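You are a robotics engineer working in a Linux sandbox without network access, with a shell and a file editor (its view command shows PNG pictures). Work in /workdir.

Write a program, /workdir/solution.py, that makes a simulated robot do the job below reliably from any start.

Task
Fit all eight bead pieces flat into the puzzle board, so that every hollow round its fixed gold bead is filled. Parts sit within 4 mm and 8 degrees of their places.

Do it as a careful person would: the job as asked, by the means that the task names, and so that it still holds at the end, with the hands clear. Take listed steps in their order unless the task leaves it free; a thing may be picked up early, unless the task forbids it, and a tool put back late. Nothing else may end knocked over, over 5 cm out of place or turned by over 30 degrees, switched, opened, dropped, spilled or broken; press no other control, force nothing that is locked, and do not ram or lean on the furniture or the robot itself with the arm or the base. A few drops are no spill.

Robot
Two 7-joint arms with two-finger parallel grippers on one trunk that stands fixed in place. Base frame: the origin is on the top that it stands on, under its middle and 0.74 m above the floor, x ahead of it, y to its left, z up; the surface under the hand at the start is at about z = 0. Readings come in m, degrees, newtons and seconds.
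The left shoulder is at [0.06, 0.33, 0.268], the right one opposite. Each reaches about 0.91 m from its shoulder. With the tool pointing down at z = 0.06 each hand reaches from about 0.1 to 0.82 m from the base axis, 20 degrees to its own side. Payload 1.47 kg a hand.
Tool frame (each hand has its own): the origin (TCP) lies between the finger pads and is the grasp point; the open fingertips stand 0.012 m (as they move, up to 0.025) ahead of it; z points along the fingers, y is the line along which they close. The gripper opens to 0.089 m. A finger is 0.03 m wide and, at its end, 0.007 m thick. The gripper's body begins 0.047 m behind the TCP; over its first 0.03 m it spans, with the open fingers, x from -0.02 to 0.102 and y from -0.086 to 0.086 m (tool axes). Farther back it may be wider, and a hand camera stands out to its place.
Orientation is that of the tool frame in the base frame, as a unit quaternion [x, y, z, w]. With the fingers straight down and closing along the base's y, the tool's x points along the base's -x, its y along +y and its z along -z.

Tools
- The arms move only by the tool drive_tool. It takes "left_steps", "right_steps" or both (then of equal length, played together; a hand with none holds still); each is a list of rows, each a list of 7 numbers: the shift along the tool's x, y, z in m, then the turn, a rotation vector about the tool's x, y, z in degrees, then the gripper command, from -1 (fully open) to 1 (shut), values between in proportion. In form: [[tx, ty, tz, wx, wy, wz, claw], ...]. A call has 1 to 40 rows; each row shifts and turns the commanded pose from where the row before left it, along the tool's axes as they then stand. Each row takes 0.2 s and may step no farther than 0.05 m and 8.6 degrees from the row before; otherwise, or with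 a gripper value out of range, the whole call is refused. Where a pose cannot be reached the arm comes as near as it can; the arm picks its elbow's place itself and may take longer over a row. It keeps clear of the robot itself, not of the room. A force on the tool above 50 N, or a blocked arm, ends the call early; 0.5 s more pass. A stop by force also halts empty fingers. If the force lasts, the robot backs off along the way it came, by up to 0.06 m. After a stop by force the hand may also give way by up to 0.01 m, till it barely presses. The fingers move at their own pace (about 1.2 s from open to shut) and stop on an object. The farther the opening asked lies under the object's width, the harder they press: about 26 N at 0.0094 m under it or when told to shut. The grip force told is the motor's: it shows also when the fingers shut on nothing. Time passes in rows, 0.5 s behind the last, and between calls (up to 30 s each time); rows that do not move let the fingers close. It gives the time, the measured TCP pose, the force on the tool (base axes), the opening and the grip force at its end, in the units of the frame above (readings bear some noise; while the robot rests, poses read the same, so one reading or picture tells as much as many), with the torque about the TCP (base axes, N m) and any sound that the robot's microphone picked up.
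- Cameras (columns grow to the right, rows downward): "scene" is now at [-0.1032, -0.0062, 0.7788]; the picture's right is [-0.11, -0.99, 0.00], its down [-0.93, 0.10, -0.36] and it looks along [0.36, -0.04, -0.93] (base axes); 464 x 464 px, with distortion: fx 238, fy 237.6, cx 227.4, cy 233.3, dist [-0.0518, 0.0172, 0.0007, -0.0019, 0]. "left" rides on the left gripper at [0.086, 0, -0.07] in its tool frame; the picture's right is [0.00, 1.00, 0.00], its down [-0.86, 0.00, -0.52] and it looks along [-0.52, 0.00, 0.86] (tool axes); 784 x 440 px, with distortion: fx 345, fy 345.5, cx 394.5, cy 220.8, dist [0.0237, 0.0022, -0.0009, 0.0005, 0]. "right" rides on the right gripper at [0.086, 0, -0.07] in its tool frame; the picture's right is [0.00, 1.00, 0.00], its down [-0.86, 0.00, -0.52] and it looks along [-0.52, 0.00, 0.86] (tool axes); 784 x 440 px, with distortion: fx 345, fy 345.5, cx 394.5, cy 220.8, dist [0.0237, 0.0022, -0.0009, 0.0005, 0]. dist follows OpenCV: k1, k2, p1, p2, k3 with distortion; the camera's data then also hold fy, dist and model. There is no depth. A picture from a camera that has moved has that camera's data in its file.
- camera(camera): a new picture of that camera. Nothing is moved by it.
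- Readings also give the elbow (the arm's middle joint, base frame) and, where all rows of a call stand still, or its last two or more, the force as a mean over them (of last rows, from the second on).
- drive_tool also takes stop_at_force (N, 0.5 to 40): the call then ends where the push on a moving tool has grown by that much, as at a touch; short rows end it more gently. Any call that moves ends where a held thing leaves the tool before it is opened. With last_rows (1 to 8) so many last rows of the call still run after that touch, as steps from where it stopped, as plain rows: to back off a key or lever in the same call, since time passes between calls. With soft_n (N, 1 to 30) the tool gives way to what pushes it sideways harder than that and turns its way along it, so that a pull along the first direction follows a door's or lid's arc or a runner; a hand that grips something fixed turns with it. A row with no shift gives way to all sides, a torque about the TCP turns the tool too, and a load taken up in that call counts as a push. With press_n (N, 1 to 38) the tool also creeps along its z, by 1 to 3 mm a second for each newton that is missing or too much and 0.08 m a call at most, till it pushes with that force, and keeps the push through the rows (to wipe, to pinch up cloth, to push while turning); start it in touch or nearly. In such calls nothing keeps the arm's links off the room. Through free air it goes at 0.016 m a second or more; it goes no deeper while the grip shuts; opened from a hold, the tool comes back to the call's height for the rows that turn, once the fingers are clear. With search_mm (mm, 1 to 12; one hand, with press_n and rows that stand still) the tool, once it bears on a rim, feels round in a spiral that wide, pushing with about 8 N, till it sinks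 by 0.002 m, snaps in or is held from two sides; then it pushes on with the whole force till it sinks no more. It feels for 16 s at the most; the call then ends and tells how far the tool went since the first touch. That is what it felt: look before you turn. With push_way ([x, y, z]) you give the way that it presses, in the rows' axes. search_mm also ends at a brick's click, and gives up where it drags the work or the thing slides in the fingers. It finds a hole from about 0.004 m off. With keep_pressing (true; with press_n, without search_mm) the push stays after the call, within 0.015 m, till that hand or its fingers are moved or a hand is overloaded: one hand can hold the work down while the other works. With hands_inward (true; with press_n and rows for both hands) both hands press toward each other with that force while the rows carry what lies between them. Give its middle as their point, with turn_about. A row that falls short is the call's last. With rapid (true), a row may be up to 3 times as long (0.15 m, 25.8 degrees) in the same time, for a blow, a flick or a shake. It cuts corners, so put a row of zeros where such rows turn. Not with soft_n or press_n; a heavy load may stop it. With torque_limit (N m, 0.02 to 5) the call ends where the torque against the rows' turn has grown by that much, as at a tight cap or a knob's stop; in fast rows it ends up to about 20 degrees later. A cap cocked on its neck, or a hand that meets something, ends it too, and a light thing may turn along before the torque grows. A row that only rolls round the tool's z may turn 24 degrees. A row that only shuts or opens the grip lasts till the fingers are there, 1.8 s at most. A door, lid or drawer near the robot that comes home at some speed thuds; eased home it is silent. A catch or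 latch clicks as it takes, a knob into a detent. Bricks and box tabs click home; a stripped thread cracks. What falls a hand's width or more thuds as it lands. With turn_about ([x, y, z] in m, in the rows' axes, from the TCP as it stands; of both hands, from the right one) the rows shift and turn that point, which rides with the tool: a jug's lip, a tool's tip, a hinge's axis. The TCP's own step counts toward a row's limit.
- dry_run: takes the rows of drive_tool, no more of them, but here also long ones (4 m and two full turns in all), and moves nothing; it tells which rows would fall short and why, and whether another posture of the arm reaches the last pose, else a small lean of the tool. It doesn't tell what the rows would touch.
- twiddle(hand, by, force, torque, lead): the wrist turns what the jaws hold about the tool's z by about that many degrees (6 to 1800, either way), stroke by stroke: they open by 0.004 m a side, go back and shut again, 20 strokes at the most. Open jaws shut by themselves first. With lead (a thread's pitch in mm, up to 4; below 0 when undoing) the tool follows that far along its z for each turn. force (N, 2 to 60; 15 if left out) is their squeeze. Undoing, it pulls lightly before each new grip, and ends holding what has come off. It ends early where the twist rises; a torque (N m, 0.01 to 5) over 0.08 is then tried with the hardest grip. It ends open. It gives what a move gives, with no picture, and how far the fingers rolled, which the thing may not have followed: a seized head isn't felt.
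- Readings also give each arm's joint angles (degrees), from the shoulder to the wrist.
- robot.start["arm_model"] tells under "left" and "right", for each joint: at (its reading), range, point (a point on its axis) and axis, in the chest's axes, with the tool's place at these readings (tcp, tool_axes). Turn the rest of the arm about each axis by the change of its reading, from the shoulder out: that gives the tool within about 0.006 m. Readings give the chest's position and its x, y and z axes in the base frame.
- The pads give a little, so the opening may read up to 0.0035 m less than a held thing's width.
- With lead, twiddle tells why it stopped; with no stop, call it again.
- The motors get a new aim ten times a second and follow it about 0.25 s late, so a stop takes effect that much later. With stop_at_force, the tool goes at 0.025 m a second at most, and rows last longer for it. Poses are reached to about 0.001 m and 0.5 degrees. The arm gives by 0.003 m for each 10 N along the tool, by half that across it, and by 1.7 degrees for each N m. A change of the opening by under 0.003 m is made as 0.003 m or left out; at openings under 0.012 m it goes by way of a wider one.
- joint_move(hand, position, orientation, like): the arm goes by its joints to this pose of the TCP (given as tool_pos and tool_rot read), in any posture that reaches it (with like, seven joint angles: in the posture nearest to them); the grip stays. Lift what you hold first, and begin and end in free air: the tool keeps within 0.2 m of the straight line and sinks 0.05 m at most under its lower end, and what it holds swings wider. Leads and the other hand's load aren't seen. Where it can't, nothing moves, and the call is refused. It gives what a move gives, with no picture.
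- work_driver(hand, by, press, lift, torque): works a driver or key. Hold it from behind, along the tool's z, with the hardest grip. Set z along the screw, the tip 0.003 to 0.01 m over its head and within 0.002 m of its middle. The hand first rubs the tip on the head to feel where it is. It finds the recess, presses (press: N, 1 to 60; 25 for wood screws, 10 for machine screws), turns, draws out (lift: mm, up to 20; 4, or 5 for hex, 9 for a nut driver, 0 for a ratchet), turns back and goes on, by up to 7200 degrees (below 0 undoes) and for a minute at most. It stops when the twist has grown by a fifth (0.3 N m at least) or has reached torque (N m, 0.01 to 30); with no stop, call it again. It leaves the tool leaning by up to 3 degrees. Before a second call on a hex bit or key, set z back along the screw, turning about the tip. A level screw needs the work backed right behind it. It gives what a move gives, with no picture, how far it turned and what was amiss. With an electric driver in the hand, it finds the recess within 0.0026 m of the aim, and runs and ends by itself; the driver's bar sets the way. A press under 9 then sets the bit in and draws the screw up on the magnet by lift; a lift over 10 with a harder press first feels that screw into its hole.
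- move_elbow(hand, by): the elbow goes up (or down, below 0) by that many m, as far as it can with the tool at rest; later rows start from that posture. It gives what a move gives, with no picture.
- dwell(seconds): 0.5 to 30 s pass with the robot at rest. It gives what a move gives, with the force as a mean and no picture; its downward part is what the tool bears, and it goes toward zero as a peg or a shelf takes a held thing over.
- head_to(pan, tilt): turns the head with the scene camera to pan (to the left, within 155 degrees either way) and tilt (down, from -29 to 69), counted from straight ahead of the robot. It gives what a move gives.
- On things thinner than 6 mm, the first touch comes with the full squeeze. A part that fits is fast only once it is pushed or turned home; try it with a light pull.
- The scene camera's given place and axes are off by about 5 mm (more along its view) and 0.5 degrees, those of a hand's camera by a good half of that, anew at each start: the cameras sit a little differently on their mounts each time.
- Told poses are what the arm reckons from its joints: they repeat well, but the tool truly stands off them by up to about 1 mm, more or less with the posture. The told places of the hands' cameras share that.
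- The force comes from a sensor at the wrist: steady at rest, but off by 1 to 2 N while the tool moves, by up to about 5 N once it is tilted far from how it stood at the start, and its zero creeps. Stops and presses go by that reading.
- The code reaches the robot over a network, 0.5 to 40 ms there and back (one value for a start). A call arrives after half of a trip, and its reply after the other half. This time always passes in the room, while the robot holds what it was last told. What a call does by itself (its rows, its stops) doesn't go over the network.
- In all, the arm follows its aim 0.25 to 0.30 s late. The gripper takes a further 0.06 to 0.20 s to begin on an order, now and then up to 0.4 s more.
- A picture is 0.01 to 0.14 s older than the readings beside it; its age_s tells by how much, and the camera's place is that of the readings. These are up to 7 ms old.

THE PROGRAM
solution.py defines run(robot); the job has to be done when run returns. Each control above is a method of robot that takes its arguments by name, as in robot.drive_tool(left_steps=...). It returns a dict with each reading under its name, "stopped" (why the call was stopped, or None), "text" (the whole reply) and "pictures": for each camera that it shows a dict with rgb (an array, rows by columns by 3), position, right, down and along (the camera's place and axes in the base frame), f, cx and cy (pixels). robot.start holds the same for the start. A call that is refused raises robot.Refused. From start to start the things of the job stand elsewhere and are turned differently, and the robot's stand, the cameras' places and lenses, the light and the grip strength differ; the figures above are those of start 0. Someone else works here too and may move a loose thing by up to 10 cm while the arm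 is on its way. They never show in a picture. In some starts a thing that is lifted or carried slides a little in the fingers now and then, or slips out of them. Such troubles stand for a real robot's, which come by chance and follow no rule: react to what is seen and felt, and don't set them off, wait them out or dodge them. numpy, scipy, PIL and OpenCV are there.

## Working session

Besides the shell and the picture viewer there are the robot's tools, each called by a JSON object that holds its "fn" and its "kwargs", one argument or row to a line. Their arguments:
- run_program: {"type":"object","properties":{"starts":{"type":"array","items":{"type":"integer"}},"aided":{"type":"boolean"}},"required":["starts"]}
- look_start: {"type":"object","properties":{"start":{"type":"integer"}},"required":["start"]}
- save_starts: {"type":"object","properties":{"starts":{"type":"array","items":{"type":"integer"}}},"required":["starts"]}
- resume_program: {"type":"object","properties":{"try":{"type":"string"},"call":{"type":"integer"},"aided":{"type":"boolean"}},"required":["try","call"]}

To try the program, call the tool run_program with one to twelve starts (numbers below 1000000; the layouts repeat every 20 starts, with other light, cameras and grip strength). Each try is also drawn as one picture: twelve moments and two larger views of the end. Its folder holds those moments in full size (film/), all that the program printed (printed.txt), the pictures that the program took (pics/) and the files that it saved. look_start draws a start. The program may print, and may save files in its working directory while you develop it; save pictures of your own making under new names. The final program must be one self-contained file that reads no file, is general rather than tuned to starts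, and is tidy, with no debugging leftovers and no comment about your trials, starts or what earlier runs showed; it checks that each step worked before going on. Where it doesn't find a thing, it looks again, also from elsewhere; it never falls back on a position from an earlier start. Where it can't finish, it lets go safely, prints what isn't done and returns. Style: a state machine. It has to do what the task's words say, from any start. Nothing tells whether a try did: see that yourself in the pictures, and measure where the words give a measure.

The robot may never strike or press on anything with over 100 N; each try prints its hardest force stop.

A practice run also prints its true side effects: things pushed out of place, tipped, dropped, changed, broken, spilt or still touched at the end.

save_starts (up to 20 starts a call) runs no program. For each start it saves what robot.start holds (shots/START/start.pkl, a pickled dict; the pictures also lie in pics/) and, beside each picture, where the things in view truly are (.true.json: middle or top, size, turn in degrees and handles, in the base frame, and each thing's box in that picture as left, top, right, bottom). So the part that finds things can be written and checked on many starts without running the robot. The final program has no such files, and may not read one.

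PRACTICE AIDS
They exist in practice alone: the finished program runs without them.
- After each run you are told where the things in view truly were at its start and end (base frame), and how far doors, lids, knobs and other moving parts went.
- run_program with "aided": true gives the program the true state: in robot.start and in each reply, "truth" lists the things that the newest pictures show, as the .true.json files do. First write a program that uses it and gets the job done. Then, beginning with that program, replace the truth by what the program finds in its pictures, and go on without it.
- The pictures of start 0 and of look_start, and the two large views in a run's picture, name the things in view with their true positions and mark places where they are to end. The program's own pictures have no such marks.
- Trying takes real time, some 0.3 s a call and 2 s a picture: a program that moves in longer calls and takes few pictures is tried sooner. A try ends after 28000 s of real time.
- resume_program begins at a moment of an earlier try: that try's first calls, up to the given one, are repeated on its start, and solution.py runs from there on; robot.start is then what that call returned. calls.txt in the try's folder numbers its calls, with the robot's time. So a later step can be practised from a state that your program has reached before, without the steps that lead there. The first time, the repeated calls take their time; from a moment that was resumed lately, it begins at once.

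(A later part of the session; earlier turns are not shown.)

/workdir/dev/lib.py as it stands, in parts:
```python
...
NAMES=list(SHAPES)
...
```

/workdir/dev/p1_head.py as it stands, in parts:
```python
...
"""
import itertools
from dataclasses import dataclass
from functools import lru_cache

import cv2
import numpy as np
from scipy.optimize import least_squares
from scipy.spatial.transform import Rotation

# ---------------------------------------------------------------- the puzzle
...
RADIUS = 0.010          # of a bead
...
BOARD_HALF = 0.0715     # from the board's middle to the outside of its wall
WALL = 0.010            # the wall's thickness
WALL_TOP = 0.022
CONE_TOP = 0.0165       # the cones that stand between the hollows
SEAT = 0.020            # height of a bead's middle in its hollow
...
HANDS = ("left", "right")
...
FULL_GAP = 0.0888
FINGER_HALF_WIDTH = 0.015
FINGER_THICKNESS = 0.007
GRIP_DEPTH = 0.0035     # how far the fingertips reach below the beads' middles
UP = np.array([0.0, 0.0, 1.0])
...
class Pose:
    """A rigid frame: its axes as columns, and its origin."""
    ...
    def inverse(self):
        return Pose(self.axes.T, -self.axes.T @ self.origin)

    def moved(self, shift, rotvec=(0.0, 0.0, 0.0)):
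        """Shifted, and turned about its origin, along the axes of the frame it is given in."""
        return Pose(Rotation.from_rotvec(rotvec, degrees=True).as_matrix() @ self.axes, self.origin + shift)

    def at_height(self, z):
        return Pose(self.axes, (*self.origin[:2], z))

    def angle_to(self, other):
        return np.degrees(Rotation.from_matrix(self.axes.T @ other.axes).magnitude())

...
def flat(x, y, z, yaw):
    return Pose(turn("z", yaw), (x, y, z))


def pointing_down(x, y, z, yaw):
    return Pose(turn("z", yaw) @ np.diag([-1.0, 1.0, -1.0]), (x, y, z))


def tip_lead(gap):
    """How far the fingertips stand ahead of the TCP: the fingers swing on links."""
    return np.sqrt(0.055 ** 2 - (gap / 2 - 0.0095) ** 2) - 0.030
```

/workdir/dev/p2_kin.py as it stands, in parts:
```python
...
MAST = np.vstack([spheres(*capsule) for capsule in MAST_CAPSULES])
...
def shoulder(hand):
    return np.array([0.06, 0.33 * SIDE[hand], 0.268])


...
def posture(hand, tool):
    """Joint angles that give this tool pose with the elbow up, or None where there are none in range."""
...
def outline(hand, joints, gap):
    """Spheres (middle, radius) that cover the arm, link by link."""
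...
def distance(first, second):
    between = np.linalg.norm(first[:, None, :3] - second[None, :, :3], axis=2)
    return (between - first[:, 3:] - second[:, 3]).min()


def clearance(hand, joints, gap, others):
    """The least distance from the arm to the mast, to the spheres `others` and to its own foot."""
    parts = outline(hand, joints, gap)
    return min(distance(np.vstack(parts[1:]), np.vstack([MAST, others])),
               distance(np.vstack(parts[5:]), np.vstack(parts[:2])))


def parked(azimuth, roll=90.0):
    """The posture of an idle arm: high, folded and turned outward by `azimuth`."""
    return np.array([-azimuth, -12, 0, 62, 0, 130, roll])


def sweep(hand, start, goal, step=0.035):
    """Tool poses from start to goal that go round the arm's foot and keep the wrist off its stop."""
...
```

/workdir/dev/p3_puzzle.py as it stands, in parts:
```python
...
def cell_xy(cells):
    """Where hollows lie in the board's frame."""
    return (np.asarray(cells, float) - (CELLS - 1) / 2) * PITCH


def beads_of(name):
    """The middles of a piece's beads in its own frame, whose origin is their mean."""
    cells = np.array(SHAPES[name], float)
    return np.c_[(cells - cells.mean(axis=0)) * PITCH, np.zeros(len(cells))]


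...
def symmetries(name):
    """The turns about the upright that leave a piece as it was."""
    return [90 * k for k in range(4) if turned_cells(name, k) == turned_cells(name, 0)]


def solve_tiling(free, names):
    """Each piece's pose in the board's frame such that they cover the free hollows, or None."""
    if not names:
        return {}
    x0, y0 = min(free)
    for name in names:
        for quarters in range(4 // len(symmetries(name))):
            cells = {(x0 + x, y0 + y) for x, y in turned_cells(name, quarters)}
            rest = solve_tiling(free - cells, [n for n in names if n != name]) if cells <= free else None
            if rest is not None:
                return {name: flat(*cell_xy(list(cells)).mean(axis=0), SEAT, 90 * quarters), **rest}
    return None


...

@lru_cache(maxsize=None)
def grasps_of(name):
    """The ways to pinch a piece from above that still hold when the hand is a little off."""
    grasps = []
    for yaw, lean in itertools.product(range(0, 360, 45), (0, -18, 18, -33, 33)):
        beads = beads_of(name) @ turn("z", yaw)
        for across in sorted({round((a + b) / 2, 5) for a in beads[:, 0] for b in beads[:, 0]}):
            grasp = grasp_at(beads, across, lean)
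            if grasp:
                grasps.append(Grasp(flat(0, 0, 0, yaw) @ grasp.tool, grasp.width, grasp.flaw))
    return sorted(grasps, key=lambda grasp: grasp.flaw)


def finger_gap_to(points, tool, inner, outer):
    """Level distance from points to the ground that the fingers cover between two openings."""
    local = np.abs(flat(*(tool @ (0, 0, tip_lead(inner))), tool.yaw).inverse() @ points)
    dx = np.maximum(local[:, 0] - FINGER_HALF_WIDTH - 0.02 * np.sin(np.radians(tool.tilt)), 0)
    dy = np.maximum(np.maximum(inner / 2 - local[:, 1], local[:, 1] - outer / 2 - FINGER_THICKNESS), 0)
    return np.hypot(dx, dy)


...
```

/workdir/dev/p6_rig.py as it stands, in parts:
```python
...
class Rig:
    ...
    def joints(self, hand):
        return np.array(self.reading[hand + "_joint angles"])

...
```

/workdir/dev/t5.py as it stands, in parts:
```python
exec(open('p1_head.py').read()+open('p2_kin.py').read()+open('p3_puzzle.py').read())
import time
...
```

```bash
cd /workdir/dev; cat p5_vision.py
```

```text
# ---------------------------------------------------------------- seeing

BOARD = "board"
# Hue, its spread, and the saturations between which a colour begins to count, once the table is made grey.
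COLOURS = {"red": (-2, 9, 0.3, 0.6), "orange": (20, 8, 0.4, 0.65), "green": (103, 25, 0.3, 0.55),
           "blue": (222, 18, 0.3, 0.55), "purple": (268, 20, 0.25, 0.5), "pink": (336, 12, 0.25, 0.5),
           "gold": (42, 14, 0.65, 0.85), BOARD: (33, 12, 0.12, 0.27)}
TABLE = (np.array([-0.06, -0.58]), np.array([0.74, 0.58]))      # the corners of the ground that is searched
GRID = 0.002
NO_BEADS = np.zeros((0, 3))
SURE, LIKELY = 0.75, 0.6        # shares of an outline that lie on edges

# How far a fit may stray from its first guess: in x, y, z and in turns about them.
LYING = (0.02, 0.02, 0.0007, 0.3, 0.3, 20)
LEVEL = (0.02, 0.02, 0.02, 0.3, 0.3, 20)
FREE = (0.02, 0.02, 0.02, 30, 30, 30)
HELD = (0.003, 0.003, 0.001, 3, 3, 3)
SEATED = (0.001, 0.001, 0.0004, 0.7, 0.7, 2)


def ramp(value, low, high):
    return np.clip((value - low) / (high - low), 0, 1)


def likeness(name, rgb):
    """How much these colours, in units of the table's grey, look like the thing: from 0 to 1."""
    hsv = cv2.cvtColor(np.float32(rgb).reshape(1, -1, 3), cv2.COLOR_RGB2HSV)[0]
    hue, saturation, value = hsv.T.reshape(3, *rgb.shape[:-1])
    if name == "black":
        return ramp(value, 0.65, 0.4) * ramp(saturation * value, 0.2, 0.1)
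    if name == "white":
        return ramp(value, 0.15, 0.3) * ramp(saturation, 0.3, 0.15)
    middle, spread, low, high = COLOURS[name]
    return ramp(np.abs(wrap(hue - middle)), 1.4 * spread, 0.7 * spread) * ramp(saturation, low, high)


def ground(low, high, z, step):
    x, y = (np.arange(a, b, step) for a, b in zip(low, high))
    return np.stack(np.meshgrid(x, y, [z], indexing="ij"), axis=-1)[:, :, 0]


def around(pose, reach):
    return pose.origin[:2] - reach, pose.origin[:2] + reach


class View:
    """A picture in units of the table's grey, with the camera that took it."""

    def __init__(self, picture, offset=(0.0, 0.0, 0.0), tool=None, gap=None):
        self.camera = Pose(np.transpose([picture[axis] for axis in ("right", "down", "along")]),
                           np.add(picture["position"], offset))
        self.focus, self.middle = np.array([picture["f"], picture["fy"]]), np.array([picture["cx"], picture["cy"]])
        self.distortion = picture["dist"]
        self.rgb = np.float32(picture["rgb"]) + 1
        self.clear = np.pad(np.ones(np.subtract(self.rgb.shape[:2], 6), np.float32), 3)
        if tool is not None:
            self.rgb = cv2.GaussianBlur(self.rgb, (0, 0), 0.9)
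            self.mask_fingers(tool, gap)
        points = ground((0.02, -0.5), (0.66, 0.5), 0.0, 0.008)
        colours = self.sample(self.rgb, points)[self.sees(points)]
        colours = colours[np.ptp(colours, axis=1) < 0.25 * colours.max(axis=1)]
        self.rgb /= np.median(colours if len(colours) > 20 else self.rgb.reshape(-1, 3), axis=0)

    def mask_fingers(self, tool, gap):
        sections = ((0.0, 0.0155, 0.0075), (0.018, 0.0155, 0.010), (0.018, 0.0155, 0.016), (0.036, 0.0155, 0.017),
                    (0.036, 0.012, 0.019), (0.05, 0.012, 0.031), (0.09, 0.012, 0.055))
        for side, pair in itertools.product((-1, 1), zip(sections, sections[1:])):
            corners = [(x, side * (gap / 2 + y), tip_lead(gap) - back)
                       for back, half_width, thickness in pair for x in (-half_width, half_width) for y in (0, thickness)]
            cv2.fillConvexPoly(self.clear, cv2.convexHull(np.int32(self.project(tool @ corners))), 0.0)

    def project(self, points):
        local = self.camera.inverse() @ points
        x, y = np.moveaxis(np.clip(local[..., :2] / np.maximum(local[..., 2:], 1e-3), -2, 2), -1, 0)
        k1, k2, p1, p2, k3 = self.distortion
        r2 = np.minimum(x * x + y * y, 3.0)
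        radial = 1 + r2 * (k1 + r2 * (k2 + r2 * k3))
        bent = np.stack([x * radial + 2 * p1 * x * y + p2 * (r2 + 2 * x * x),
                         y * radial + 2 * p2 * x * y + p1 * (r2 + 2 * y * y)], axis=-1)
        return bent * self.focus + self.middle

    def sample(self, image, points):
        """The image's values where these points, an array of rows by columns by 3, appear."""
        return cv2.remap(image, np.float32(self.project(points)), None, cv2.INTER_LINEAR,
                         borderMode=cv2.BORDER_REPLICATE)

    def sees(self, points):
        return self.sample(self.clear, points) > 0.99

    def rays(self, points):
        """The unit directions from the camera to these points, and how far they are."""
        reach = np.linalg.norm(points - self.camera.origin, axis=-1, keepdims=True)
        return (points - self.camera.origin) / reach, reach


def stencil(name):
    """Points of a thing's own frame that show its colour, and points round it that do not."""
    if name == BOARD:
        return [np.array([turn("z", 90 * k) @ (along, out, 0) for k in range(4) for along in (-0.06, -0.02, 0.02, 0.06)])
                for out in (BOARD_HALF - WALL / 2, BOARD_HALF + 0.016)]
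    cells = set(SHAPES[name])
    beside = {(x + dx, y + dy) for x, y in cells for dx, dy in ((1, 0), (0, 1), (-1, 0), (0, -1))} - cells
    return beads_of(name), np.c_[(sorted(beside) - np.mean(SHAPES[name], axis=0)) * PITCH, np.zeros(len(beside))]


def search(view, name, corners, z, count=1):
    """The likeliest level poses of a thing at height z between two corners, each with a score of up to 1."""
    inside, outside = stencil(name)
    margin = int(np.linalg.norm(outside, axis=1).max() / GRID) + 2
    points = ground(corners[0] - margin * GRID, corners[1] + margin * GRID, z, GRID)
    rgb, seen = view.sample(view.rgb, points), view.sees(points)
    rgb = rgb * 100 / cv2.medianBlur(np.uint8(np.clip(100 * np.where(seen, rgb.mean(axis=2), 1), 1, 255)), 45)[..., None]
    like = likeness(name, rgb) * (ramp(rgb.mean(axis=2), 1.05, 1.3) if name == "white" else 1)
    like = cv2.GaussianBlur(np.float32(np.where(seen, like, 0.2)), (0, 0), 0.003 / GRID)
    rows, columns = np.subtract(like.shape, 2 * margin)

    def at(offsets):
        return np.array([like[i:i + rows, j:j + columns] for i, j in margin + np.int32(np.round(offsets[:, :2] / GRID))])

    yaws = range(0, 90, 3) if name == BOARD else range(0, 360 // len(symmetries(name)), 6)
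    turns = [turn("z", yaw) @ turn("x", side) for side in ((0, 180) if name in HANDED else (0,)) for yaw in yaws]
    best, which = np.full((rows, columns), -1.0), np.zeros((rows, columns), int)
    for k, axes in enumerate(turns):
        within, without = at(inside @ axes.T), at(outside @ axes.T)
        score = (3 * (within.mean(axis=0) - without.mean(axis=0)) + within.min(axis=0) - without.max(axis=0)) / 4
        which[score > best] = k
        best = np.maximum(best, score)
    found = []
    for _ in range(count):
        i, j = np.unravel_index(best.argmax(), best.shape)
        found.append((best[i, j], Pose(turns[which[i, j]], points[i + margin, j + margin])))
        best[max(i - 20, 0):i + 21, max(j - 20, 0):j + 21] = -1
    return found


def covered(view, points, beads, margin, behind=False):
    """For each point and bead, whether the bead hides the point or, if asked, stands behind it."""
    rays, reach = view.rays(points)
    along = rays @ (beads - view.camera.origin).T
    across = np.sum((beads - view.camera.origin) ** 2, axis=1) - along ** 2
    return (across < (RADIUS + margin) ** 2) & (behind | (along < reach))


def board_outline(view, pose):
    points, normals = [], []
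    for quarter in range(4):
        side = pose @ flat(0, 0, 0, 90 * quarter)
        shows_face = (side.inverse() @ view.camera.origin)[1] > BOARD_HALF
        line = side @ [(along, BOARD_HALF, 0.0 if shows_face else WALL_TOP) for along in np.linspace(-0.068, 0.068, 35)]
        across = np.cross(side.axes[:, 0], view.rays(line)[0])
        points.append(line)
        normals.append(across / np.linalg.norm(across, axis=1, keepdims=True))
    return np.vstack(points), np.vstack(normals)


def beads_outline(view, beads):
    rays, reach = view.rays(beads)
    first = np.cross(rays, view.camera.axes[:, 1])
    first /= np.linalg.norm(first, axis=1, keepdims=True)
    angles, slant = np.radians(np.arange(0, 360, 9))[:, None, None], RADIUS / reach
    normals = (np.cos(angles) * first + np.sin(angles) * np.cross(rays, first)) * np.sqrt(1 - slant ** 2) - slant * rays
    points, normals = (beads + RADIUS * normals).reshape(-1, 3), normals.reshape(-1, 3)
    alone = covered(view, points, beads, 0.0012, behind=True).sum(axis=1) == 1
    return points[alone], normals[alone]


def silhouette(view, name, pose, others):
    """Points of a thing's outline that neither the fingers nor other beads hide, with their outward normals."""
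    points, normals = board_outline(view, pose) if name == BOARD else beads_outline(view, pose @ beads_of(name))
    keep = view.sees(points[:, None] + normals[:, None] * np.array([[-0.001], [0.001]])).all(axis=1)
    keep &= ~covered(view, points, others, 0.001).any(axis=1)
    return points[keep], normals[keep]


def edges(view, name, points, normals, window):
    """Places along each normal at which the thing's edge may show, and the contrast there; 0 where there is none."""
    rays, reach = view.rays(points)
    pixel = reach.mean() / view.focus[0]
    steps = np.arange(-int(2 * window / pixel) - 8, int(2 * window / pixel) + 9) * pixel / 2
    lines = points[:, None] + normals[:, None] * steps[:, None]
    rgb = sum(view.sample(view.rgb, lines + aside * np.cross(normals, rays)[:, None]) for aside in (-7e-4, 0, 7e-4)) / 3
    inner, outer = rgb[:, 4:-8], rgb[:, 8:-4]
    if name == BOARD:
        change = 3 * np.maximum((inner - outer) @ (1, 0, -1), 0)
        fitting = likeness(name, rgb[:, :-12]) * (1 - likeness(name, rgb[:, 12:]))
    else:
        change = np.linalg.norm(inner - outer, axis=2)
        fitting = 0.15 + 0.85 * likeness(name, rgb[:, :-12])
    contrast = (fitting * change / (0.15 + (inner + outer).mean(axis=2) / 2))[:, 1:-1]
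    before, middle, after = change[:, :-2], change[:, 1:-1], change[:, 2:]
    peaks = (after - before) / np.maximum(4 * middle - 2 * before - 2 * after, 1e-6)
    return steps[7:-7] + np.clip(peaks, -0.5, 0.5) * pixel / 2, contrast * ((middle >= before) & (middle > after))


def support(view, name, pose, others):
    """The share of a thing's visible outline that lies on plain edges; of the board, along its worse axis."""
    points, normals = silhouette(view, name, pose, others)
    if len(points) < 12:
        return 0.0
    places, contrast = edges(view, name, points, normals, 0.003)
    on_outline = (contrast * ramp(np.abs(places), 0.0009, 0.0005)).max(axis=1)
    shown = ramp(on_outline / (contrast.max(axis=1) + 0.03), 0.4, 0.7)
    if name != BOARD:
        return shown.mean()
    along_x = np.abs(normals @ pose.axes[:, 0]) < 0.01
    return min(shown[part].sum() / max(part.sum(), 8) for part in (along_x, ~along_x))


@dataclass
class Fit:
    pose: Pose
    support: float


def fit(view, name, guess, slack, others=NO_BEADS):
    """Move a thing's outline onto the edges in the picture."""
    pose, stiffness = guess, (0.001 / np.r_[slack, 0.0003]) ** 2
    for window in (0.005, 0.004, 0.003, 0.002, 0.001, 0.001):
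        points, normals = silhouette(view, name, pose, others)
        if len(points) < 12:
            return Fit(guess, 0.0)
        places, contrast = edges(view, name, points, normals, window)
        plain = contrast / (contrast + 0.15)
        chosen = np.arange(len(points)), np.argmax(plain * np.exp(-(places / (1.3 * window)) ** 2), axis=1)
        # The seventh unknown is how far the blur makes the whole outline seem to swell.
        slopes = np.c_[normals, np.radians(np.cross(points - pose.origin, normals)), np.ones(len(points))]
        strayed = np.r_[pose.origin - guess.origin,
                        Rotation.from_matrix(pose.axes @ guess.axes.T).as_rotvec(degrees=True), 0]
        step = np.zeros(7)
        for scale in window * np.array([2, 1, 0.5, 0.3, 0.3]):
            weighted = slopes.T * plain[chosen] / (1 + ((places[chosen] - slopes @ step) / scale) ** 2) ** 2
            step = np.linalg.solve(weighted @ slopes + np.diag(stiffness), weighted @ places[chosen] - stiffness * strayed)
        pose = pose.moved(step[:3], step[3:6])
    return Fit(pose, support(view, name, pose, others))


def best_fit(view, name, guesses, slack, others=NO_BEADS):
    """The best of the fits that begin at these guesses; the first that is sure ends the trial."""
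    best = None
    for guess in guesses:
        found = fit(view, name, guess, slack, others)
        best = found if best is None or found.support > best.support else best
        if best.support > SURE:
            break
    return best


def scattered(guess, shift, tilt, yaw, count=100):
    changes = np.random.default_rng(0).uniform(-1, 1, (count, 6)) * (shift, shift, shift / 2, tilt, tilt, yaw)
    return [guess] + [guess.moved(change[:3], change[3:]) for change in changes]


def find_board(view, corners):
    """The board's pose, but for quarter turns, or None."""
    score, guess = search(view, BOARD, corners, WALL_TOP)[0]
    found = best_fit(view, BOARD, scattered(guess.at_height(0), 0.015, 0, 6, 40), LEVEL) if score > 0.1 else None
    return found.pose if found and found.support > LIKELY else None


def find_gold(view, board):
    """The hollow in which the gold bead plainly shows, or None."""
    cells = list(itertools.product(range(CELLS), repeat=2))
    middles = board @ np.c_[cell_xy(cells), np.full(len(cells), SEAT)]
    patch = ground((-0.005, -0.005), (0.0051, 0.0051), 0.0, 0.0025).reshape(-1, 3) @ view.camera.axes.T
    points = middles[:, None] + patch
    scores = (likeness("gold", view.sample(view.rgb, points)) * view.sees(points)).mean(axis=1)
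    second, first = np.sort(scores)[-2:]
    return cells[scores.argmax()] if first > 0.25 and first > 2 * second else None


def find_lying(view, name, corners):
    """The pose of a piece that lies level at about the table's height, or None."""
    for score, guess in search(view, name, corners, RADIUS, 2):
        if score > 0.35:
            found = best_fit(view, name, scattered(guess, 0.007, 0, 45 if name == "black" else 15), LEVEL)
            if found.support > SURE:
                return found.pose
    return None


def find_anyhow(view, name, corners, others):
    """The pose of a piece that may rest aslant on the board or on other pieces, or None."""
    guesses = [guess for z in (0.015, 0.025, 0.035) for score, guess in search(view, name, corners, z, 2) if score > 0.05]
    if not guesses:
        return None
    trials = itertools.chain(*zip(*(scattered(guess, 0.008, 25, 25, 60) for guess in guesses)))
    found = best_fit(view, name, trials, FREE, others)
    return found.pose if found.support > LIKELY else None
```

```bash
cd /workdir/dev; cat e6.py lib.py data.py v3.py v6.py v8.py
```

```text
import pickle
def run(robot):
    rig=Rig(robot); LOG=[]; names=list(SHAPES)
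    def snap(cam,tag,**kw):
        r=robot.camera(camera=cam); p=r['pictures'][cam]
        LOG.append(dict(cam=cam,tag=tag,pic=p,reading={k:v for k,v in rig.reading.items() if k not in('pictures','text','truth')},truth=r['truth'],**kw)); return r['truth']
    def pose_of(n,t):
        c=np.array(SHAPES[n],float); off=np.r_[(c.mean(0)-(c.max(0)+c.min(0))/2)*PITCH,0]
        return flat(*t['centre'],t['yaw'])@Pose(origin=off)
    for h in HANDS: rig.park(h)
    T=snap('scene','survey'); P=[t for t in T if t['name'].startswith('bead')]
    if len(P)<8: print('only',len(P)); pickle.dump(LOG,open('log.pkl','wb')); return
    B=flat(*T[0]['centre'][:2],0,T[0]['yaw']); poses={n:pose_of(n,t) for n,t in zip(names,P)}
    seats=solve_tiling({(x,y) for x in range(6) for y in range(6)}-{(2,4)},names); gold=np.r_[cell_xy((2,4)),SEAT]
    placed=[]
    def near(T,pose,n):
        c=[(np.linalg.norm(pose_of(n,t).origin-pose.origin),t) for t in T if t['name'].startswith('bead') and abs(max(t['size'])-(np.ptp(np.array(SHAPES[n]),axis=0).max()*PITCH+0.02))<0.004]
        return min(c,key=lambda x:x[0])[1]
    for n in best_order(seats,gold):
        beads=np.vstack([gold]+[seats[m]@beads_of(m) for m in placed])
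        moves=[Move(h,g,poses[n],B@seats[n]@flat(0,0,0,s),g.flaw+250*release_drop(g,seats[n]@flat(0,0,0,s),beads)+(0.3 if rig.parking[h] else 0),s) for h in HANDS for g in grasps_of(n) if g.flaw<GOOD_GRASP for s in symmetries(n)]
        m=best_move(moves,rig.parking)
        if m is None: print(n,'no move'); continue
        h=m.hand; g=m.grasp
        rig.make_way(h,m.parking); ok=rig.travel(h,posture(h,m.approach()))
        snap(h,'high',name=n)
        print(n,h,'w %.1f flaw %.1f'%(g.width*1e3,g.flaw),'travel',ok,'dry',rig.reaches(h,m.route(),g.width+GRIP_PLAY),rig.reading['time_s'])
        rig.drive(h,m.lifted(m.source),g.width+GRIP_PLAY+0.02)
        t=near(snap(h,'low',name=n),m.source,n); src=pose_of(n,t)
        if np.linalg.norm(src.origin-m.source.origin)>0.003: print('  MOVED',src.origin-m.source.origin); m.source=src; rig.drive(h,m.lifted(src))
        rig.drive(h,src@g.tool,g.width+GRIP_PLAY,step=0.015); snap(h,'down',name=n)
        rig.grip(h,0); gap=rig.gap(h); snap(h,'shut',name=n)
        ok=rig.drive(h,m.lifted(src),step=0.02); t=near(snap(h,'lifted',name=n),src.at_height(0.06),n)
        print('  gap %.4f %.4f'%(gap,rig.gap(h)),rig.reading[h+'_gripper_force'],ok,t['centre'],t['yaw'],t['tilt'],rig.reading['stopped'])
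        ok=rig.drive(h,m.lifted(m.goal)); T=snap(h,'over',name=n)
        if not ok: print('  carry',rig.reading['stopped'],rig.gap(h))
        drop=release_drop(g,seats[n]@flat(0,0,0,m.spin),beads); put=m.goal@g.tool
        rig.drive(h,put.moved((drop+0.006)*UP),step=0.012); snap(h,'near',name=n)
        rig.drive(h,put.moved(-0.003*UP),step=0.001,stop_at_force=3)
        print('  drop expected %.4f got %.4f'%(drop,rig.tool(h).origin[2]-put.origin[2]),rig.reading[h+'_wrist_force'])
        rig.grip(h,g.width+RELEASE_PLAY); rig.rise(h,0.085); rig.grip(h,FULL_GAP)
        T=snap(h,'done',name=n); t=near(T,m.goal,n); e=pose_of(n,t)
        print('  seated err',np.round((e.origin-m.goal.origin)*1e3,1),round(wrap(e.yaw-m.goal.yaw)),t['tilt'],[ (x['centre'],x['yaw']) for x in T if 'board' in x['name']])
        placed.append(n)
    for h in HANDS: rig.park(h)
    snap('scene','end'); pickle.dump(LOG,open('log.pkl','wb'))
"""dev helper: loads the parts into one namespace, and gives truth poses"""
import sys,os,pickle,glob,json,time
sys.path.insert(0,'/workdir/dev')
for part in ('p1_head','p2_kin','p3_puzzle','p4_plan','p5_vision','p6_rig'):
    if os.path.exists(f'/workdir/dev/{part}.py'): exec(compile(open(f'/workdir/dev/{part}.py').read(),part,'exec'))
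np.set_printoptions(precision=4, suppress=True, linewidth=170)
from data import logs
NAMES=list(SHAPES)
def pose_of(n,t):
    c=np.array(SHAPES[n],float); off=np.r_[(c.mean(0)-(c.max(0)+c.min(0))/2)*PITCH,0]
    return flat(*t['centre'],t['yaw'])@Pose(origin=off)
def truth_of(l):
    T=l['truth']; P=[t for t in T if t['name'].startswith('bead')]; B=[t for t in T if 'board' in t['name']]
    return (flat(*B[0]['centre'][:2],0,B[0]['yaw']) if B else None), ({n:pose_of(n,t) for n,t in zip(NAMES,P)} if len(P)==8 else None)
def tool_of(l):
    h=l['cam']; r=l['reading']; return Pose(Rotation.from_quat(r[h+'_tool_rot']).as_matrix(), r[h+'_tool_pos'])
import pickle,glob,numpy as np,cv2
def logs(pat='/workdir/runs/0[01][09]_start*/log.pkl'):
    for f in sorted(glob.glob(pat)):
        yield f.split('/')[-2], pickle.load(open(f,'rb'))
from lib import *
def draw(v,name,pose,others=NO_BEADS,im=None,col=(0,255,0)):
    if im is None:
        im=np.uint8(np.clip(v.rgb*120,0,255)).copy(); im=cv2.resize(im,None,fx=2,fy=2,interpolation=cv2.INTER_CUBIC)
        c,_=cv2.findContours(cv2.resize(np.uint8(v.clear<0.5),None,fx=2,fy=2,interpolation=0),cv2.RETR_LIST,1); cv2.drawContours(im,c,-1,(255,255,0),1)
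    p,n=silhouette(v,name,pose,others)
    if len(p):
        pl,c=edges(v,name,p,n,0.003); o=(c*ramp(np.abs(pl),0.0009,0.0005)).max(1)/(c.max(1)+0.03)
        for uv,oo in zip(v.project(p),o): cv2.circle(im,tuple(np.int32(uv*2+1)),1,col if oo>0.55 else (255,0,255),-1)
    return im
def view_of(l,off=(0,0,0)):
    T=tool_of(l); return View(l['pic'],T.axes@off,T,l['reading'][l['cam']+'_finger_gap'])
def dyaw(n,a,b):
    per=90 if n==BOARD else 360//len(symmetries(n)); return (a.yaw-b.yaw+per/2)%per-per/2
if __name__=='__main__':
  for run,L in logs():
    print(run)
    for l in L:
        if l['tag'] not in('high','low'): continue
        B,P=truth_of(l); n=l['name']
        if not P: continue
        t=time.time(); v=view_of(l); T=tool_of(l); c=P[n].origin[:2]
        r=search(v,n,c-0.13,c+0.13,RADIUS,2); t1=time.time()-t
        f=fit(v,n,r[0][1],LEVEL); e=T.axes.T@(f.pose.origin-P[n].origin)*1e3
        print(f"  {l['cam'][0]} {n:7s}{l['tag']:5s} score {r[0][0]:.2f}/{r[1][0]:5.2f} err {e[0]:5.1f}{e[1]:5.1f}{e[2]:5.1f} yaw {dyaw(n,f.pose,P[n]):5.1f} sup {f.support:.2f} n {f.points:3d} t {t1:.2f} {time.time()-t:.2f}",end='\n' if l['tag']=='low' else '')
from v3 import *
def calib(L):
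    E={}
    for l in L:
        if l['tag'] not in('high','low'): continue
        B,P=truth_of(l); n=l['name']
        if not P: continue
        v=view_of(l); T=tool_of(l)
        f=find_lying(v,n,around(P[n],0.13))
        if f is None: print('   NOT FOUND',n,l['tag']); continue
        assert f.axes[2,2]>0
        E.setdefault(l['cam'],[]).append(T.axes.T@(f.origin-P[n].origin))
    return {h:-np.median(e,axis=0) for h,e in E.items()}
if __name__=='__main__':
  R={}
  for run,L in logs():
    if len(L)<10: continue
    C=calib(L); placed=[]
    for l in L:
        if l['tag'] not in('over','near','done','lifted'): continue
        B,P=truth_of(l); n=l['name']
        if not P or B is None: continue
        v=view_of(l,C[l['cam']]); T=tool_of(l); c=B.origin[:2]
        others=np.vstack([B@np.r_[cell_xy((2,4)),SEAT]]+[P[m]@beads_of(m) for m in placed])
        if l['tag']!='lifted':
            f=fit(v,BOARD,B.moved((.002,-.002,0),(0,0,1)),LYING,P[n]@beads_of(n)); e=T.axes.T@(f.pose.origin-B.origin)*1e3; Bf=f.pose
            R.setdefault('board '+l['tag'],[]).append([*e,dyaw(BOARD,f.pose,B),0,f.support])
            if f.support<0.75: print('    ',run,n,l['tag'],'board',np.round(R['board '+l['tag']][-1],2))
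        f=fit(v,n,P[n],HELD if l['tag']!='done' else SEATED,others if l['tag']=='done' else NO_BEADS); e=T.axes.T@(f.pose.origin-P[n].origin)*1e3
        R.setdefault('piece '+l['tag'],[]).append([*e,dyaw(n,f.pose,P[n]),f.pose.tilt,f.support])
        if f.support<0.7 or f.pose.tilt>3: print('    ',run,n,l['tag'],np.round(R['piece '+l['tag']][-1],2))
        if l['tag']=='done':
            placed.append(n); g=find_gold(v,Bf)
            if g!=(2,4): print('    ',run,n,'gold',g)
  for k,a in sorted(R.items()):
        a=np.array(a); print(' ',k.ljust(13),len(a),'mean',np.round(a.mean(0),1),'std',np.round(a.std(0),1),'max',np.round(np.abs(a).max(0)[:5],1),'minsup',np.round(a[:,5:].min(0),2))
from v6 import *
seats=solve_tiling({(x,y) for x in range(6) for y in range(6)}-{(2,4)},NAMES); gold=np.r_[cell_xy((2,4)),SEAT]
R={}; rng=np.random.default_rng(1); BS=[]
for run,L in logs():
    if len(L)<10: continue
    C=calib(L); placed=[]
    for l in L:
        if l['tag'] not in('done','over','near'): continue
        B,P=truth_of(l); n=l['name']
        if not P or B is None: continue
        v=view_of(l,C[l['cam']]); T=tool_of(l)
        f=fit(v,BOARD,B.moved((.002,-.002,0),(0,0,1)),LYING,P[n]@beads_of(n)); Bf=f.pose
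        BS.append([*(T.axes.T@(Bf.origin-B.origin)*1e3),Bf.tilt,f.support])
        if f.support<0.7: print(run,n,l['tag'],'board',np.round(BS[-1],2))
        if l['tag']!='done': continue
        others=Bf@np.vstack([gold]+[seats[m]@beads_of(m) for m in placed])
        def chk(S):
            f=fit(v,n,S,SEATED,others); g=max((fit(v,n,x,FREE,others) for x in scattered(S,0.004,15,3,8)),key=lambda f:f.support); return f.support,g.support-f.support
        S=Bf@seats[n]; R.setdefault('true',[]).append(chk(S))
        if R['true'][-1][0]<0.65 or R['true'][-1][1]>.1: print(run,n,np.round(R['true'][-1],2))
        R.setdefault('up5',[]).append(chk(S.moved((0,0,-.005))))
        R.setdefault('up8',[]).append(chk(S.moved((0,0,-.008))))
        for k in range(2):
            a=rng.uniform(0,360); ax=turn('z',a)[:,0]; S2=S.moved(0,ax*10); S2=S2.moved((0,0,SEAT-(S2@beads_of(n))[:,2].max()))
            R.setdefault('tilt10',[]).append(chk(S2))
            S2=S.moved(0,ax*20); S2=S2.moved((0,0,SEAT-(S2@beads_of(n))[:,2].max()))
            R.setdefault('tilt20',[]).append(chk(S2))
        placed.append(n)
BS=np.array(BS); print('board',BS.mean(0),BS.std(0),np.percentile(BS[:,4],[0,5,25]))
for k,a in R.items():
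    a=np.array(a); print(k,len(a),'sup',np.round(np.percentile(a[:,0],[0,5,50,95,100]),2),'disp',np.round(np.percentile(a[:,1],[0,5,50,95,100]),2),'pass',[(s,d,int(((a[:,0]>s)&(a[:,1]<d)).sum())) for s,d in((.5,.1),(.5,.15),(.5,.2),(.55,.2))])
```

```bash
cd /workdir; ls; ls runs | tail -20; cat runs/010_start104/printed.txt | cut -c1-220; ls runs/010_start104; head -30 runs/010_start104/calls.txt | cut -c1-200
```

```text
dev
pics
runs
shots
solution.py
start0
viz
002_start8
003_start8
004_start8
005_start8
006_start8
007_start0
007_start14
008_start0
008_start14
009_start8
010_start101
010_start104
010_start106
010_start107
010_start109
010_start116
010_start118
010_start119
black right w 40.5 flaw 0.0 travel True dry True 11.5
  gap 0.0403 0.0403 27.5 True [0.557, -0.235, 0.061] -20.0 1 None
  drop expected 0.0055 got 0.0055 [-0.1, -0.2, 1.0]
  seated err [-0.4 -0.1  0. ] 0 0 [([0.537, 0.049, 0.015], 109.0)]
blue right w 61.0 flaw 0.5 travel True dry True 30.9
  gap 0.0608 0.0608 27.2 True [0.319, 0.235, 0.06] -175.0 1 None
  drop expected 0.0000 got 0.0009 [-0.5, 0.2, 0.5]
  seated err [-0.3 -0.7  0. ] -1 0 [([0.537, 0.049, 0.015], 109.0)]
purple left w 40.5 flaw 0.5 travel True dry True 53.5
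  gap 0.0403 0.0403 26.8 True [0.591, 0.268, 0.061] 109.0 0 None
  drop expected 0.0055 got 0.0047 [-0.3, 0.1, 0.7]
  seated err [-0.1  0.4  0. ] 0 0 [([0.537, 0.049, 0.015], 109.0)]
pink left w 40.5 flaw 0.5 travel True dry True 72.3
  gap 0.0403 0.0403 27.0 True [0.315, 0.139, 0.06] 10.0 1 None
  drop expected 0.0055 got 0.0045 [0.2, 0.3, 0.6]
  seated err [-0.1  0.3  0. ] 1 0 [([0.537, 0.049, 0.015], 109.0)]
red left w 61.0 flaw 0.5 travel True dry True 91.3
  gap 0.0608 0.0608 27.7 True [0.316, 0.02, 0.06] 28.0 0 None
  drop expected 0.0055 got 0.0045 [0.1, 0.4, 0.6]
  seated err [0.1 1.1 0. ] 0 0 [([0.537, 0.049, 0.015], 109.0)]
orange left w 20.0 flaw 0.0 travel True dry True 110.9
  gap 0.0202 0.0202 27.4 True [0.463, -0.174, 0.061] 77.0 0 None
  drop expected 0.0055 got 0.0045 [-0.5, 0.1, 0.9]
  seated err [-0.2  0.3  0. ] 0 0 [([0.537, 0.049, 0.015], 109.0)]
green left w 40.5 flaw 0.5 travel True dry True 129.1
  gap 0.0403 0.0403 27.4 True [0.371, -0.194, 0.059] -152.0 1 None
  drop expected 0.0055 got 0.0044 [-0.2, 0.3, 0.3]
  seated err [0.7 0.4 0. ] -1 0 [([0.537, 0.049, 0.015], 109.0)]
white left w 61.0 flaw 1.0 travel True dry True 148.8
  gap 0.0608 0.0608 27.3 True [0.26, -0.095, 0.059] 38.0 0 None
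  drop expected 0.0135 got 0.0120 [-0.2, 0.1, 0.4]
  seated err [-0.4 -0.   0. ] -1 0 [([0.537, 0.049, 0.015], 109.0)]
calls.txt
film
film.png
log.pkl
pics
printed.txt
solution.py
1 2.4 s joint_move
2 5.3 s joint_move
3 5.3 s camera
4 11.5 s joint_move
5 11.5 s camera
6 11.6 s dry_run
7 12.5 s drive_tool
8 12.5 s camera
9 13.9 s drive_tool
10 13.9 s camera
11 15.3 s drive_tool
12 15.3 s camera
13 16.5 s drive_tool
14 16.5 s camera
15 21.1 s drive_tool
16 21.2 s camera
17 22.3 s drive_tool
18 22.3 s camera
19 24.7 s drive_tool
20 25.9 s drive_tool
21 26.8 s drive_tool
22 28.2 s drive_tool
23 28.2 s camera
24 29.2 s drive_tool
25 30.9 s joint_move
26 30.9 s camera
27 30.9 s dry_run
28 31.9 s drive_tool
29 31.9 s camera
30 33.2 s drive_tool
```

```bash
cd /workdir/dev; cat v2.py t6.py; cat ../shots/0/pics/*scene.true.json | head -c 2500
```

```text
from lib import *
# scene coarse search on all shots + survey logs
def scene_sets():
    for run,L in logs():
        B,P=truth_of(L[0])
        if P: yield run,L[0]['pic'],B,P
    for s in range(20):
        st=pickle.load(open(f'/workdir/shots/{s}/start.pkl','rb')); f=glob.glob(f'/workdir/shots/{s}/**/*scene.true.json',recursive=True)[0]; T=json.load(open(f))
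        T=[v for v in T.values() if isinstance(v,list)][0]
        B,P=truth_of(dict(truth=T))
        yield s,st['pictures']['scene'],B,P
for run,p,B,P in scene_sets():
    t=time.time(); v=View(p); out=''
    for n in NAMES+[BOARD]:
        r=search(v,n,TABLE,WALL_TOP if n==BOARD else RADIUS,2); T=B if n==BOARD else P and P[n]
        e=np.linalg.norm((r[0][1].origin-T.origin)[:2])*1e3 if T else -1
        per=90 if n==BOARD else 360//len(symmetries(n)); dy=(r[0][1].yaw-T.yaw+per/2)%per-per/2 if T else 0
        out+=f' {n[:3]} {r[0][0]:.2f}/{r[1][0]:5.2f} {e:2.0f} {dy:3.0f}{"!" if e>20 or abs(dy)>20 else " "}|'
    print(str(run)[-4:],out,round(time.time()-t,1))
from lib import *
for s in range(20):
    T={}
    for f in glob.glob(f'/workdir/shots/{s}/**/*.true.json',recursive=True):
        for t in json.load(open(f))['things']: T[(t['name'],tuple(t['centre']))]=t
    P=np.array([t['centre'][:2] for t in T.values() if t['name'].startswith('bead') or 'board' in t['name']])
    print(s,len(P),[(t['name'][6:],t['centre'][:2],t['size'],round(float(np.linalg.norm(P-t['centre'][:2],axis=1).min()),3)) for t in T.values() if t['name'].startswith('stock')], 'minpair',round(min(np.linalg.norm(a-b) for a,b in itertools.combinations(P,2)),3))
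{"time_s": 0.0, "things": [{"name": "puzzle board", "centre": [0.135, -0.174, 0.015], "size": [0.143, 0.143, 0.03], "yaw": -157.0, "tilt": 0, "foot_top_z": [0.0, 0.03], "box": [239, 217, 298, 272]}, {"name": "bead puzzle piece", "centre": [0.245, -0.416, 0.01], "size": [0.061, 0.061, 0.02], "yaw": -2.0, "tilt": 0, "foot_top_z": [0.0, 0.02], "box": [319, 202, 338, 217]}, {"name": "bead puzzle piece", "centre": [0.386, 0.332, 0.01], "size": [0.061, 0.041, 0.02], "yaw": 166.0, "tilt": 0, "foot_top_z": [0.0, 0.02], "box": [115, 186, 130, 202]}, {"name": "bead puzzle piece", "centre": [0.323, -0.132, 0.01], "size": [0.061, 0.061, 0.02], "yaw": -47.0, "tilt": 0, "foot_top_z": [0.0, 0.02], "box": [241, 190, 256, 207]}, {"name": "bead puzzle piece", "centre": [0.197, 0.021, 0.01], "size": [0.061, 0.061, 0.02], "yaw": 33.0, "tilt": 0, "foot_top_z": [0.0, 0.02], "box": [201, 222, 214, 244]}, {"name": "bead puzzle piece", "centre": [0.409, 0.012, 0.01], "size": [0.061, 0.061, 0.02], "yaw": -97.0, "tilt": 0, "foot_top_z": [0.0, 0.02], "box": [200, 173, 216, 188]}, {"name": "bead puzzle piece", "centre": [0.349, -0.267, 0.01], "size": [0.041, 0.041, 0.02], "yaw": 5.0, "tilt": 0, "foot_top_z": [0.0, 0.02], "box": [278, 183, 289, 194]}, {"name": "bead puzzle piece", "centre": [0.171, -0.355, 0.01], "size": [0.061, 0.041, 0.02], "yaw": -84.0, "tilt": 0, "foot_top_z": [0.0, 0.02], "box": [308, 224, 327, 235]}, {"name": "bead puzzle piece", "centre": [0.195, 0.261, 0.01], "size": [0.041, 0.041, 0.02], "yaw": -148.0, "tilt": 0, "foot_top_z": [0.0, 0.02], "box": [133, 233, 147, 247]}, {"name": "stock box", "centre": [0.645, 0.436, 0.075], "size": [0.12, 0.085, 0.05], "yaw": -92.0, "tilt": 0, "foot_top_z": [0.05, 0.1], "box": [72, 116, 113, 144]}, {"name": "stock box", "centre": [0.645, 0.44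, 0.025], "size": [0.12, 0.085, 0.05], "yaw": -85.0, "tilt": 0, "foot_top_z": [0.0, 0.05], "box": [80, 131, 117, 154]}]}
```

```bash
cd /workdir/dev; mkdir -p old; cp p*_*.py old/
python - <<'EOF'
import re
s=open('p1_head.py').read()
s=s.replace("""import itertools
from dataclasses import dataclass
from functools import lru_cache

import cv2
import numpy as np
from scipy.optimize import least_squares
""","""import itertools
from collections import Counter
from dataclasses import dataclass
from enum import Enum, auto
from functools import lru_cache

import cv2
import numpy as np
""")
s=s.replace("FINGER_THICKNESS = 0.007\n","")
s=s.replace('''    def angle_to(self, other):''','''    def apart(self, other):
        """The level distance to another frame."""
        return np.linalg.norm((self.origin - other.origin)[:2])

    def angle_to(self, other):''')
open('p1_head.py','w').write(s)

s=open('p3_puzzle.py').read()
i=s.index("def finger_gap_to")
s=s[:i]+'''@lru_cache(maxsize=None)
def underside(inner, outer):
    """Points of the tool's frame that may come down on something while the fingers are between two openings."""
    fingers = [(x, side * y, tip_lead(inner) - back)
               for back, thickness in ((0.0, 0.007), (0.009, 0.009), (0.018, 0.016), (0.03, 0.017))
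               for x in np.linspace(-FINGER_HALF_WIDTH, FINGER_HALF_WIDTH, 9)
               for y in np.linspace(inner / 2, outer / 2 + thickness, 5) for side in (-1, 1)]
    camera = [(x, y, -0.042) for x in np.linspace(0.06, 0.105, 6) for y in np.linspace(-0.025, 0.025, 6)]
    return np.array(fingers + camera)


def held_off(tool, inner, outer, beads, board):
    """How far above this pose the hand comes to rest on beads, on the board or on the table."""
    points = tool @ underside(inner, outer)
    depth = RADIUS ** 2 - np.sum((points[:, None, :2] - beads[:, :2]) ** 2, axis=2)
    on_beads = np.where(depth > 0, beads[:, 2] + np.sqrt(np.abs(depth)), 0).max(axis=1)
    out = np.abs(board.inverse() @ points)[:, :2].max(axis=1)
    on_board = np.select([out < BOARD_HALF - WALL - 0.002, out < BOARD_HALF + 0.002], [CONE_TOP, WALL_TOP], 0)
    return max(0.0, (np.maximum(on_beads, on_board) - points[:, 2]).max())
'''
s=s.replace('''def solve_tiling(free, names):''','''def aligned(name, pose, former):
    """Of the poses that mean the same for a piece, the one that is turned most like the former."""
    return min((pose @ flat(0, 0, 0, spin) for spin in symmetries(name)), key=former.angle_to)


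def solve_tiling(free, names):''')
open('p3_puzzle.py','w').write(s)
EOF
cat > p4_plan.py <<'EOF'
# ---------------------------------------------------------------- planning

CARRY_HEIGHT = 0.060        # of a carried piece's middle
APPROACH_HEIGHT = 0.13      # of the TCP between two moves
GRIP_PLAYS = (0.018, 0.008)     # how much wider than the piece the fingers come down: with room, and without
RELEASE_PLAY = 0.006        # and how much wider they let it go
HIGHEST_DROP = 0.017        # above its seat, from which a piece is let go
PARKINGS = (30, 70, 110, 145)
GOOD_GRASP = 1.1
TIGHT, ROOMY = 0.008, 0.05  # the least clearance of the arm, and one that is ample


def other(hand):
    return HANDS[1 - HANDS.index(hand)]


def release_drop(grasp, seat, beads, board):
    """How far above its seat a piece is when the fingers come to rest on the board or on these beads."""
    return held_off(seat @ grasp.tool, grasp.width, grasp.width + RELEASE_PLAY, beads, board)


def best_order(seats, gold):
    """The order of the pieces that lets the fingers take each of them deepest into the board."""
    beads = {name: np.vstack([gold, seat @ beads_of(name)]) for name, seat in seats.items()}
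    options = {name: [(grasp.flaw, release_drop(grasp, seat, gold[None], Pose()),
                       {n: release_drop(grasp, seat, beads[n], Pose()) for n in seats})
                      for grasp in grasps_of(name) if grasp.flaw < GOOD_GRASP] for name, seat in seats.items()}

    @lru_cache(maxsize=None)
    def finish(placed):
        ways = []
        for name in sorted(seats.keys() - placed):
            cost = min(flaw + 250 * max([drop] + [drops[n] for n in placed]) for flaw, drop, drops in options[name])
            later, order = finish(placed | {name})
            ways.append((round(cost + later, 6), (name,) + order))
        return min(ways, default=(0.0, ()))

    return list(finish(frozenset())[1])


def free_spots(beads, board, near):
    """Places on the table with room for a piece and the fingers, those that suit both hands first."""
    spots = [flat(x, y, RADIUS, 0) for x in np.arange(0.2, 0.58, 0.02) for y in np.arange(-0.3, 0.31, 0.02)]
    spots = [spot for spot in spots if np.linalg.norm((beads - spot.origin)[:, :2], axis=1).min() > 0.065
             and np.abs(board.inverse() @ spot.origin)[:2].max() > BOARD_HALF + 0.06]
    chosen = []
    for spot in sorted(spots, key=lambda spot: spot.apart(flat(0.38, 0, 0, 0)) + 0.5 * spot.apart(near)):
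        if all(spot.apart(former) > 0.09 for former in chosen):
            chosen.append(spot)
    return chosen[:5]


@dataclass
class Look:
    """One hand looking down at a spot, with the wrist rolled in one way or in several."""
    hand: str
    name: str
    spot: Pose
    rolls: tuple
    cost: float = 0.0
    height: float = APPROACH_HEIGHT
    parking: float = None
    opening = FULL_GAP

    @property
    def key(self):
        return self.name, self.hand, self.rolls

    def route(self):
        dx, dy, _ = self.spot.origin - shoulder(self.hand)
        yaw = np.degrees(np.arctan2(dy, dx)) + 180
        return [pointing_down(*self.spot.origin[:2], self.height, yaw + roll) @ Pose(origin=(0.02, 0, 0))
                for roll in self.rolls]


@dataclass
class Move:
    """One hand taking one piece from `source` to `goal`."""
    hand: str
    name: str
    grasp: Grasp
    opening: float
    source: Pose
    goal: Pose
    cost: float
    spin: float = None      # which of the piece's symmetric turns goes into the board; None for a move on the table
    parking: float = None

    @property
    def key(self):
        return self.name, self.hand, id(self.grasp), self.spin

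    def lifted(self, piece):
        lowest = (piece @ beads_of(self.name))[:, 2].min()
        return (piece @ self.grasp.tool).moved((CARRY_HEIGHT - lowest) * UP)

    def route(self):
        up, over = self.lifted(self.source), self.lifted(self.goal)
        return [up.at_height(APPROACH_HEIGHT), self.source @ self.grasp.tool, up, *sweep(self.hand, up, over),
                self.goal @ self.grasp.tool, over.at_height(APPROACH_HEIGHT)]


@lru_cache(maxsize=None)
def parked_outline(hand, azimuth):
    return np.vstack(outline(hand, parked(azimuth), FULL_GAP))


def rate(errand, parkings):
    """Choose the idle arm's parking for a look or a move, and add to its cost what tight clearances are worth."""
    hand, postures = errand.hand, []
    for tool in errand.route():
        postures.append(posture(hand, tool))
        if postures[-1] is None:
            return np.inf
    own = min(clearance(hand, joints, errand.opening, MAST) for joints in postures)
    swept = np.vstack([part for joints in postures for part in outline(hand, joints, errand.opening)[3:]])
    rooms = [min(ROOMY, distance(swept, parked_outline(other(hand), azimuth))) for azimuth in parkings]
    errand.parking = parkings[int(np.argmax(rooms))]
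    room = min(own, max(rooms))
    strain = max(0.0, max(abs(joints[6]) for joints in postures) - 135) / 50
    stretch = max(0.0, 60 - min(joints[3] for joints in postures)) / 30
    return errand.cost + 60 * (ROOMY - room) + strain + stretch if room > TIGHT else np.inf


def cheapest(errands, parking, spare=PARKINGS):
    """The cheapest feasible one of these looks or moves, given where the arms are parked and may be parked."""
    best, least = None, np.inf
    for errand in sorted(errands, key=lambda errand: errand.cost):
        if errand.cost >= least:
            break
        first = parking[other(errand.hand)] or PARKINGS[0]
        cost = rate(errand, [first] + [azimuth for azimuth in spare if azimuth != first])
        if cost < least:
            best, least = errand, cost
    return best


EOF
cat > t7.py <<'EOF'
from lib import *
seats=solve_tiling({(x,y) for x in range(6) for y in range(6)}-{(2,4)},NAMES); gold=np.r_[cell_xy((2,4)),SEAT]
t=time.time(); o=best_order(seats,gold); print(o,time.time()-t)
placed=[]
for n in o:
    beads=np.vstack([gold]+[seats[m]@beads_of(m) for m in placed])
    print(n,len(grasps_of(n)),sorted({(round(release_drop(g,seats[n],beads,Pose())*1e3,1),g.flaw,round(g.width*1e3)) for g in grasps_of(n) if g.flaw<GOOD_GRASP}))
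    placed.append(n)
EOF
python t7.py | sed 's/np.float64//g'; python v2.py | cut -c1-12,200-300
```

```text
['black', 'blue', 'purple', 'pink', 'red', 'orange', 'green', 'white'] 0.38134217262268066
black 64 [((5.5), 0.0, 40), ((5.5), 0.0, 41), ((5.5), (1.0), 49)]
blue 40 [(0.0, 0.5, 40), (0.0, 0.5, 41), (0.0, 0.5, 61), (0.0, (1.0), 61), ((5.5), 1.0, 34), ((5.5), 1.0, 49), ((13.5), 1.0, 63)]
purple 40 [((5.5), 0.5, 41), ((7.8), 1.0, 34), ((13.4), 0.5, 40), ((13.4), 0.5, 41)]
pink 26 [((5.5), 0.5, 40), ((11.8), (1.0), 40), ((13.4), 0.5, 40), ((13.5), 1.0, 34)]
red 54 [((5.5), 0.5, 61), ((13.4), 0.0, 20), ((13.4), 0.5, 61), ((13.5), 1.0, 34)]
orange 54 [((5.5), 0.0, 20), ((5.5), 0.5, 40), ((5.5), 1.0, 34), ((13.4), 0.5, 61)]
green 22 [((5.5), 0.5, 40), ((5.5), 0.5, 41), ((13.4), 0.5, 40), ((13.5), 1.0, 34)]
white 72 [((13.5), 1.0, 49), ((13.5), (1.0), 61)]
art8  red 0.oa 0.94/ 0.06  7  -2 | 3.0
t101  red 0.oa 0.99/ 0.08  4  -1 | 3.1
t104  red 0.oa 0.98/ 0.07 16  -1 | 2.1
t106  red 0.oa 0.99/ 0.15 10   2 | 2.2
t109  red 0.oa 0.95/ 0.08  4   1 | 2.3
t116  red 0.oa 0.89/ 0.07  7  -3 | 2.1
t118  red 0.oa 0.99/ 0.08  2   0 | 2.4
t119  red 0.oa 0.97/ 0.08  8   0 | 2.4
0  red 0.98/0.98/ 0.09  6  -2 | 2.3
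1  red 0.98/0.99/ 0.21  8  -1 | 2.1
2  red 0.95/0.99/ 0.06  5   0 | 2.0
3  red 0.93/0.94/ 0.08  2   1 | 2.3
4  red 0.92/0.98/ 0.12  9  -1 | 2.2
5  red 0.94/0.97/ 0.24  2  -2 | 2.2
6  red 0.97/0.86/ 0.08 13   2 | 2.3
7  red 0.99/0.88/ 0.10  9   0 | 2.3
8  red 0.97/0.93/ 0.09  9  -2 | 2.1
9  red 0.96/0.88/ 0.08  6  -2 | 2.1
10  red 0.96 0.68/ 0.16 12  -2 | 2.0
11  red 0.98 0.81/ 0.07 10  -2 | 2.0
12  red 0.97 0.89/ 0.10  5  -1 | 2.2
13  red 0.98 0.98/ 0.13 10   0 | 2.0
14  red 0.97 0.98/ 0.26  9   2 | 2.0
15  red 0.95 0.97/ 0.11  9  -1 | 2.0
16  red 0.94 0.91/ 0.13 17  -3 | 2.0
17  red 0.96 0.90/ 0.11 15  -1 | 2.4
18  red 0.97 0.99/ 0.12  4   0 | 2.7
19  red 0.91 0.93/ 0.09 18   0 | 2.5
```

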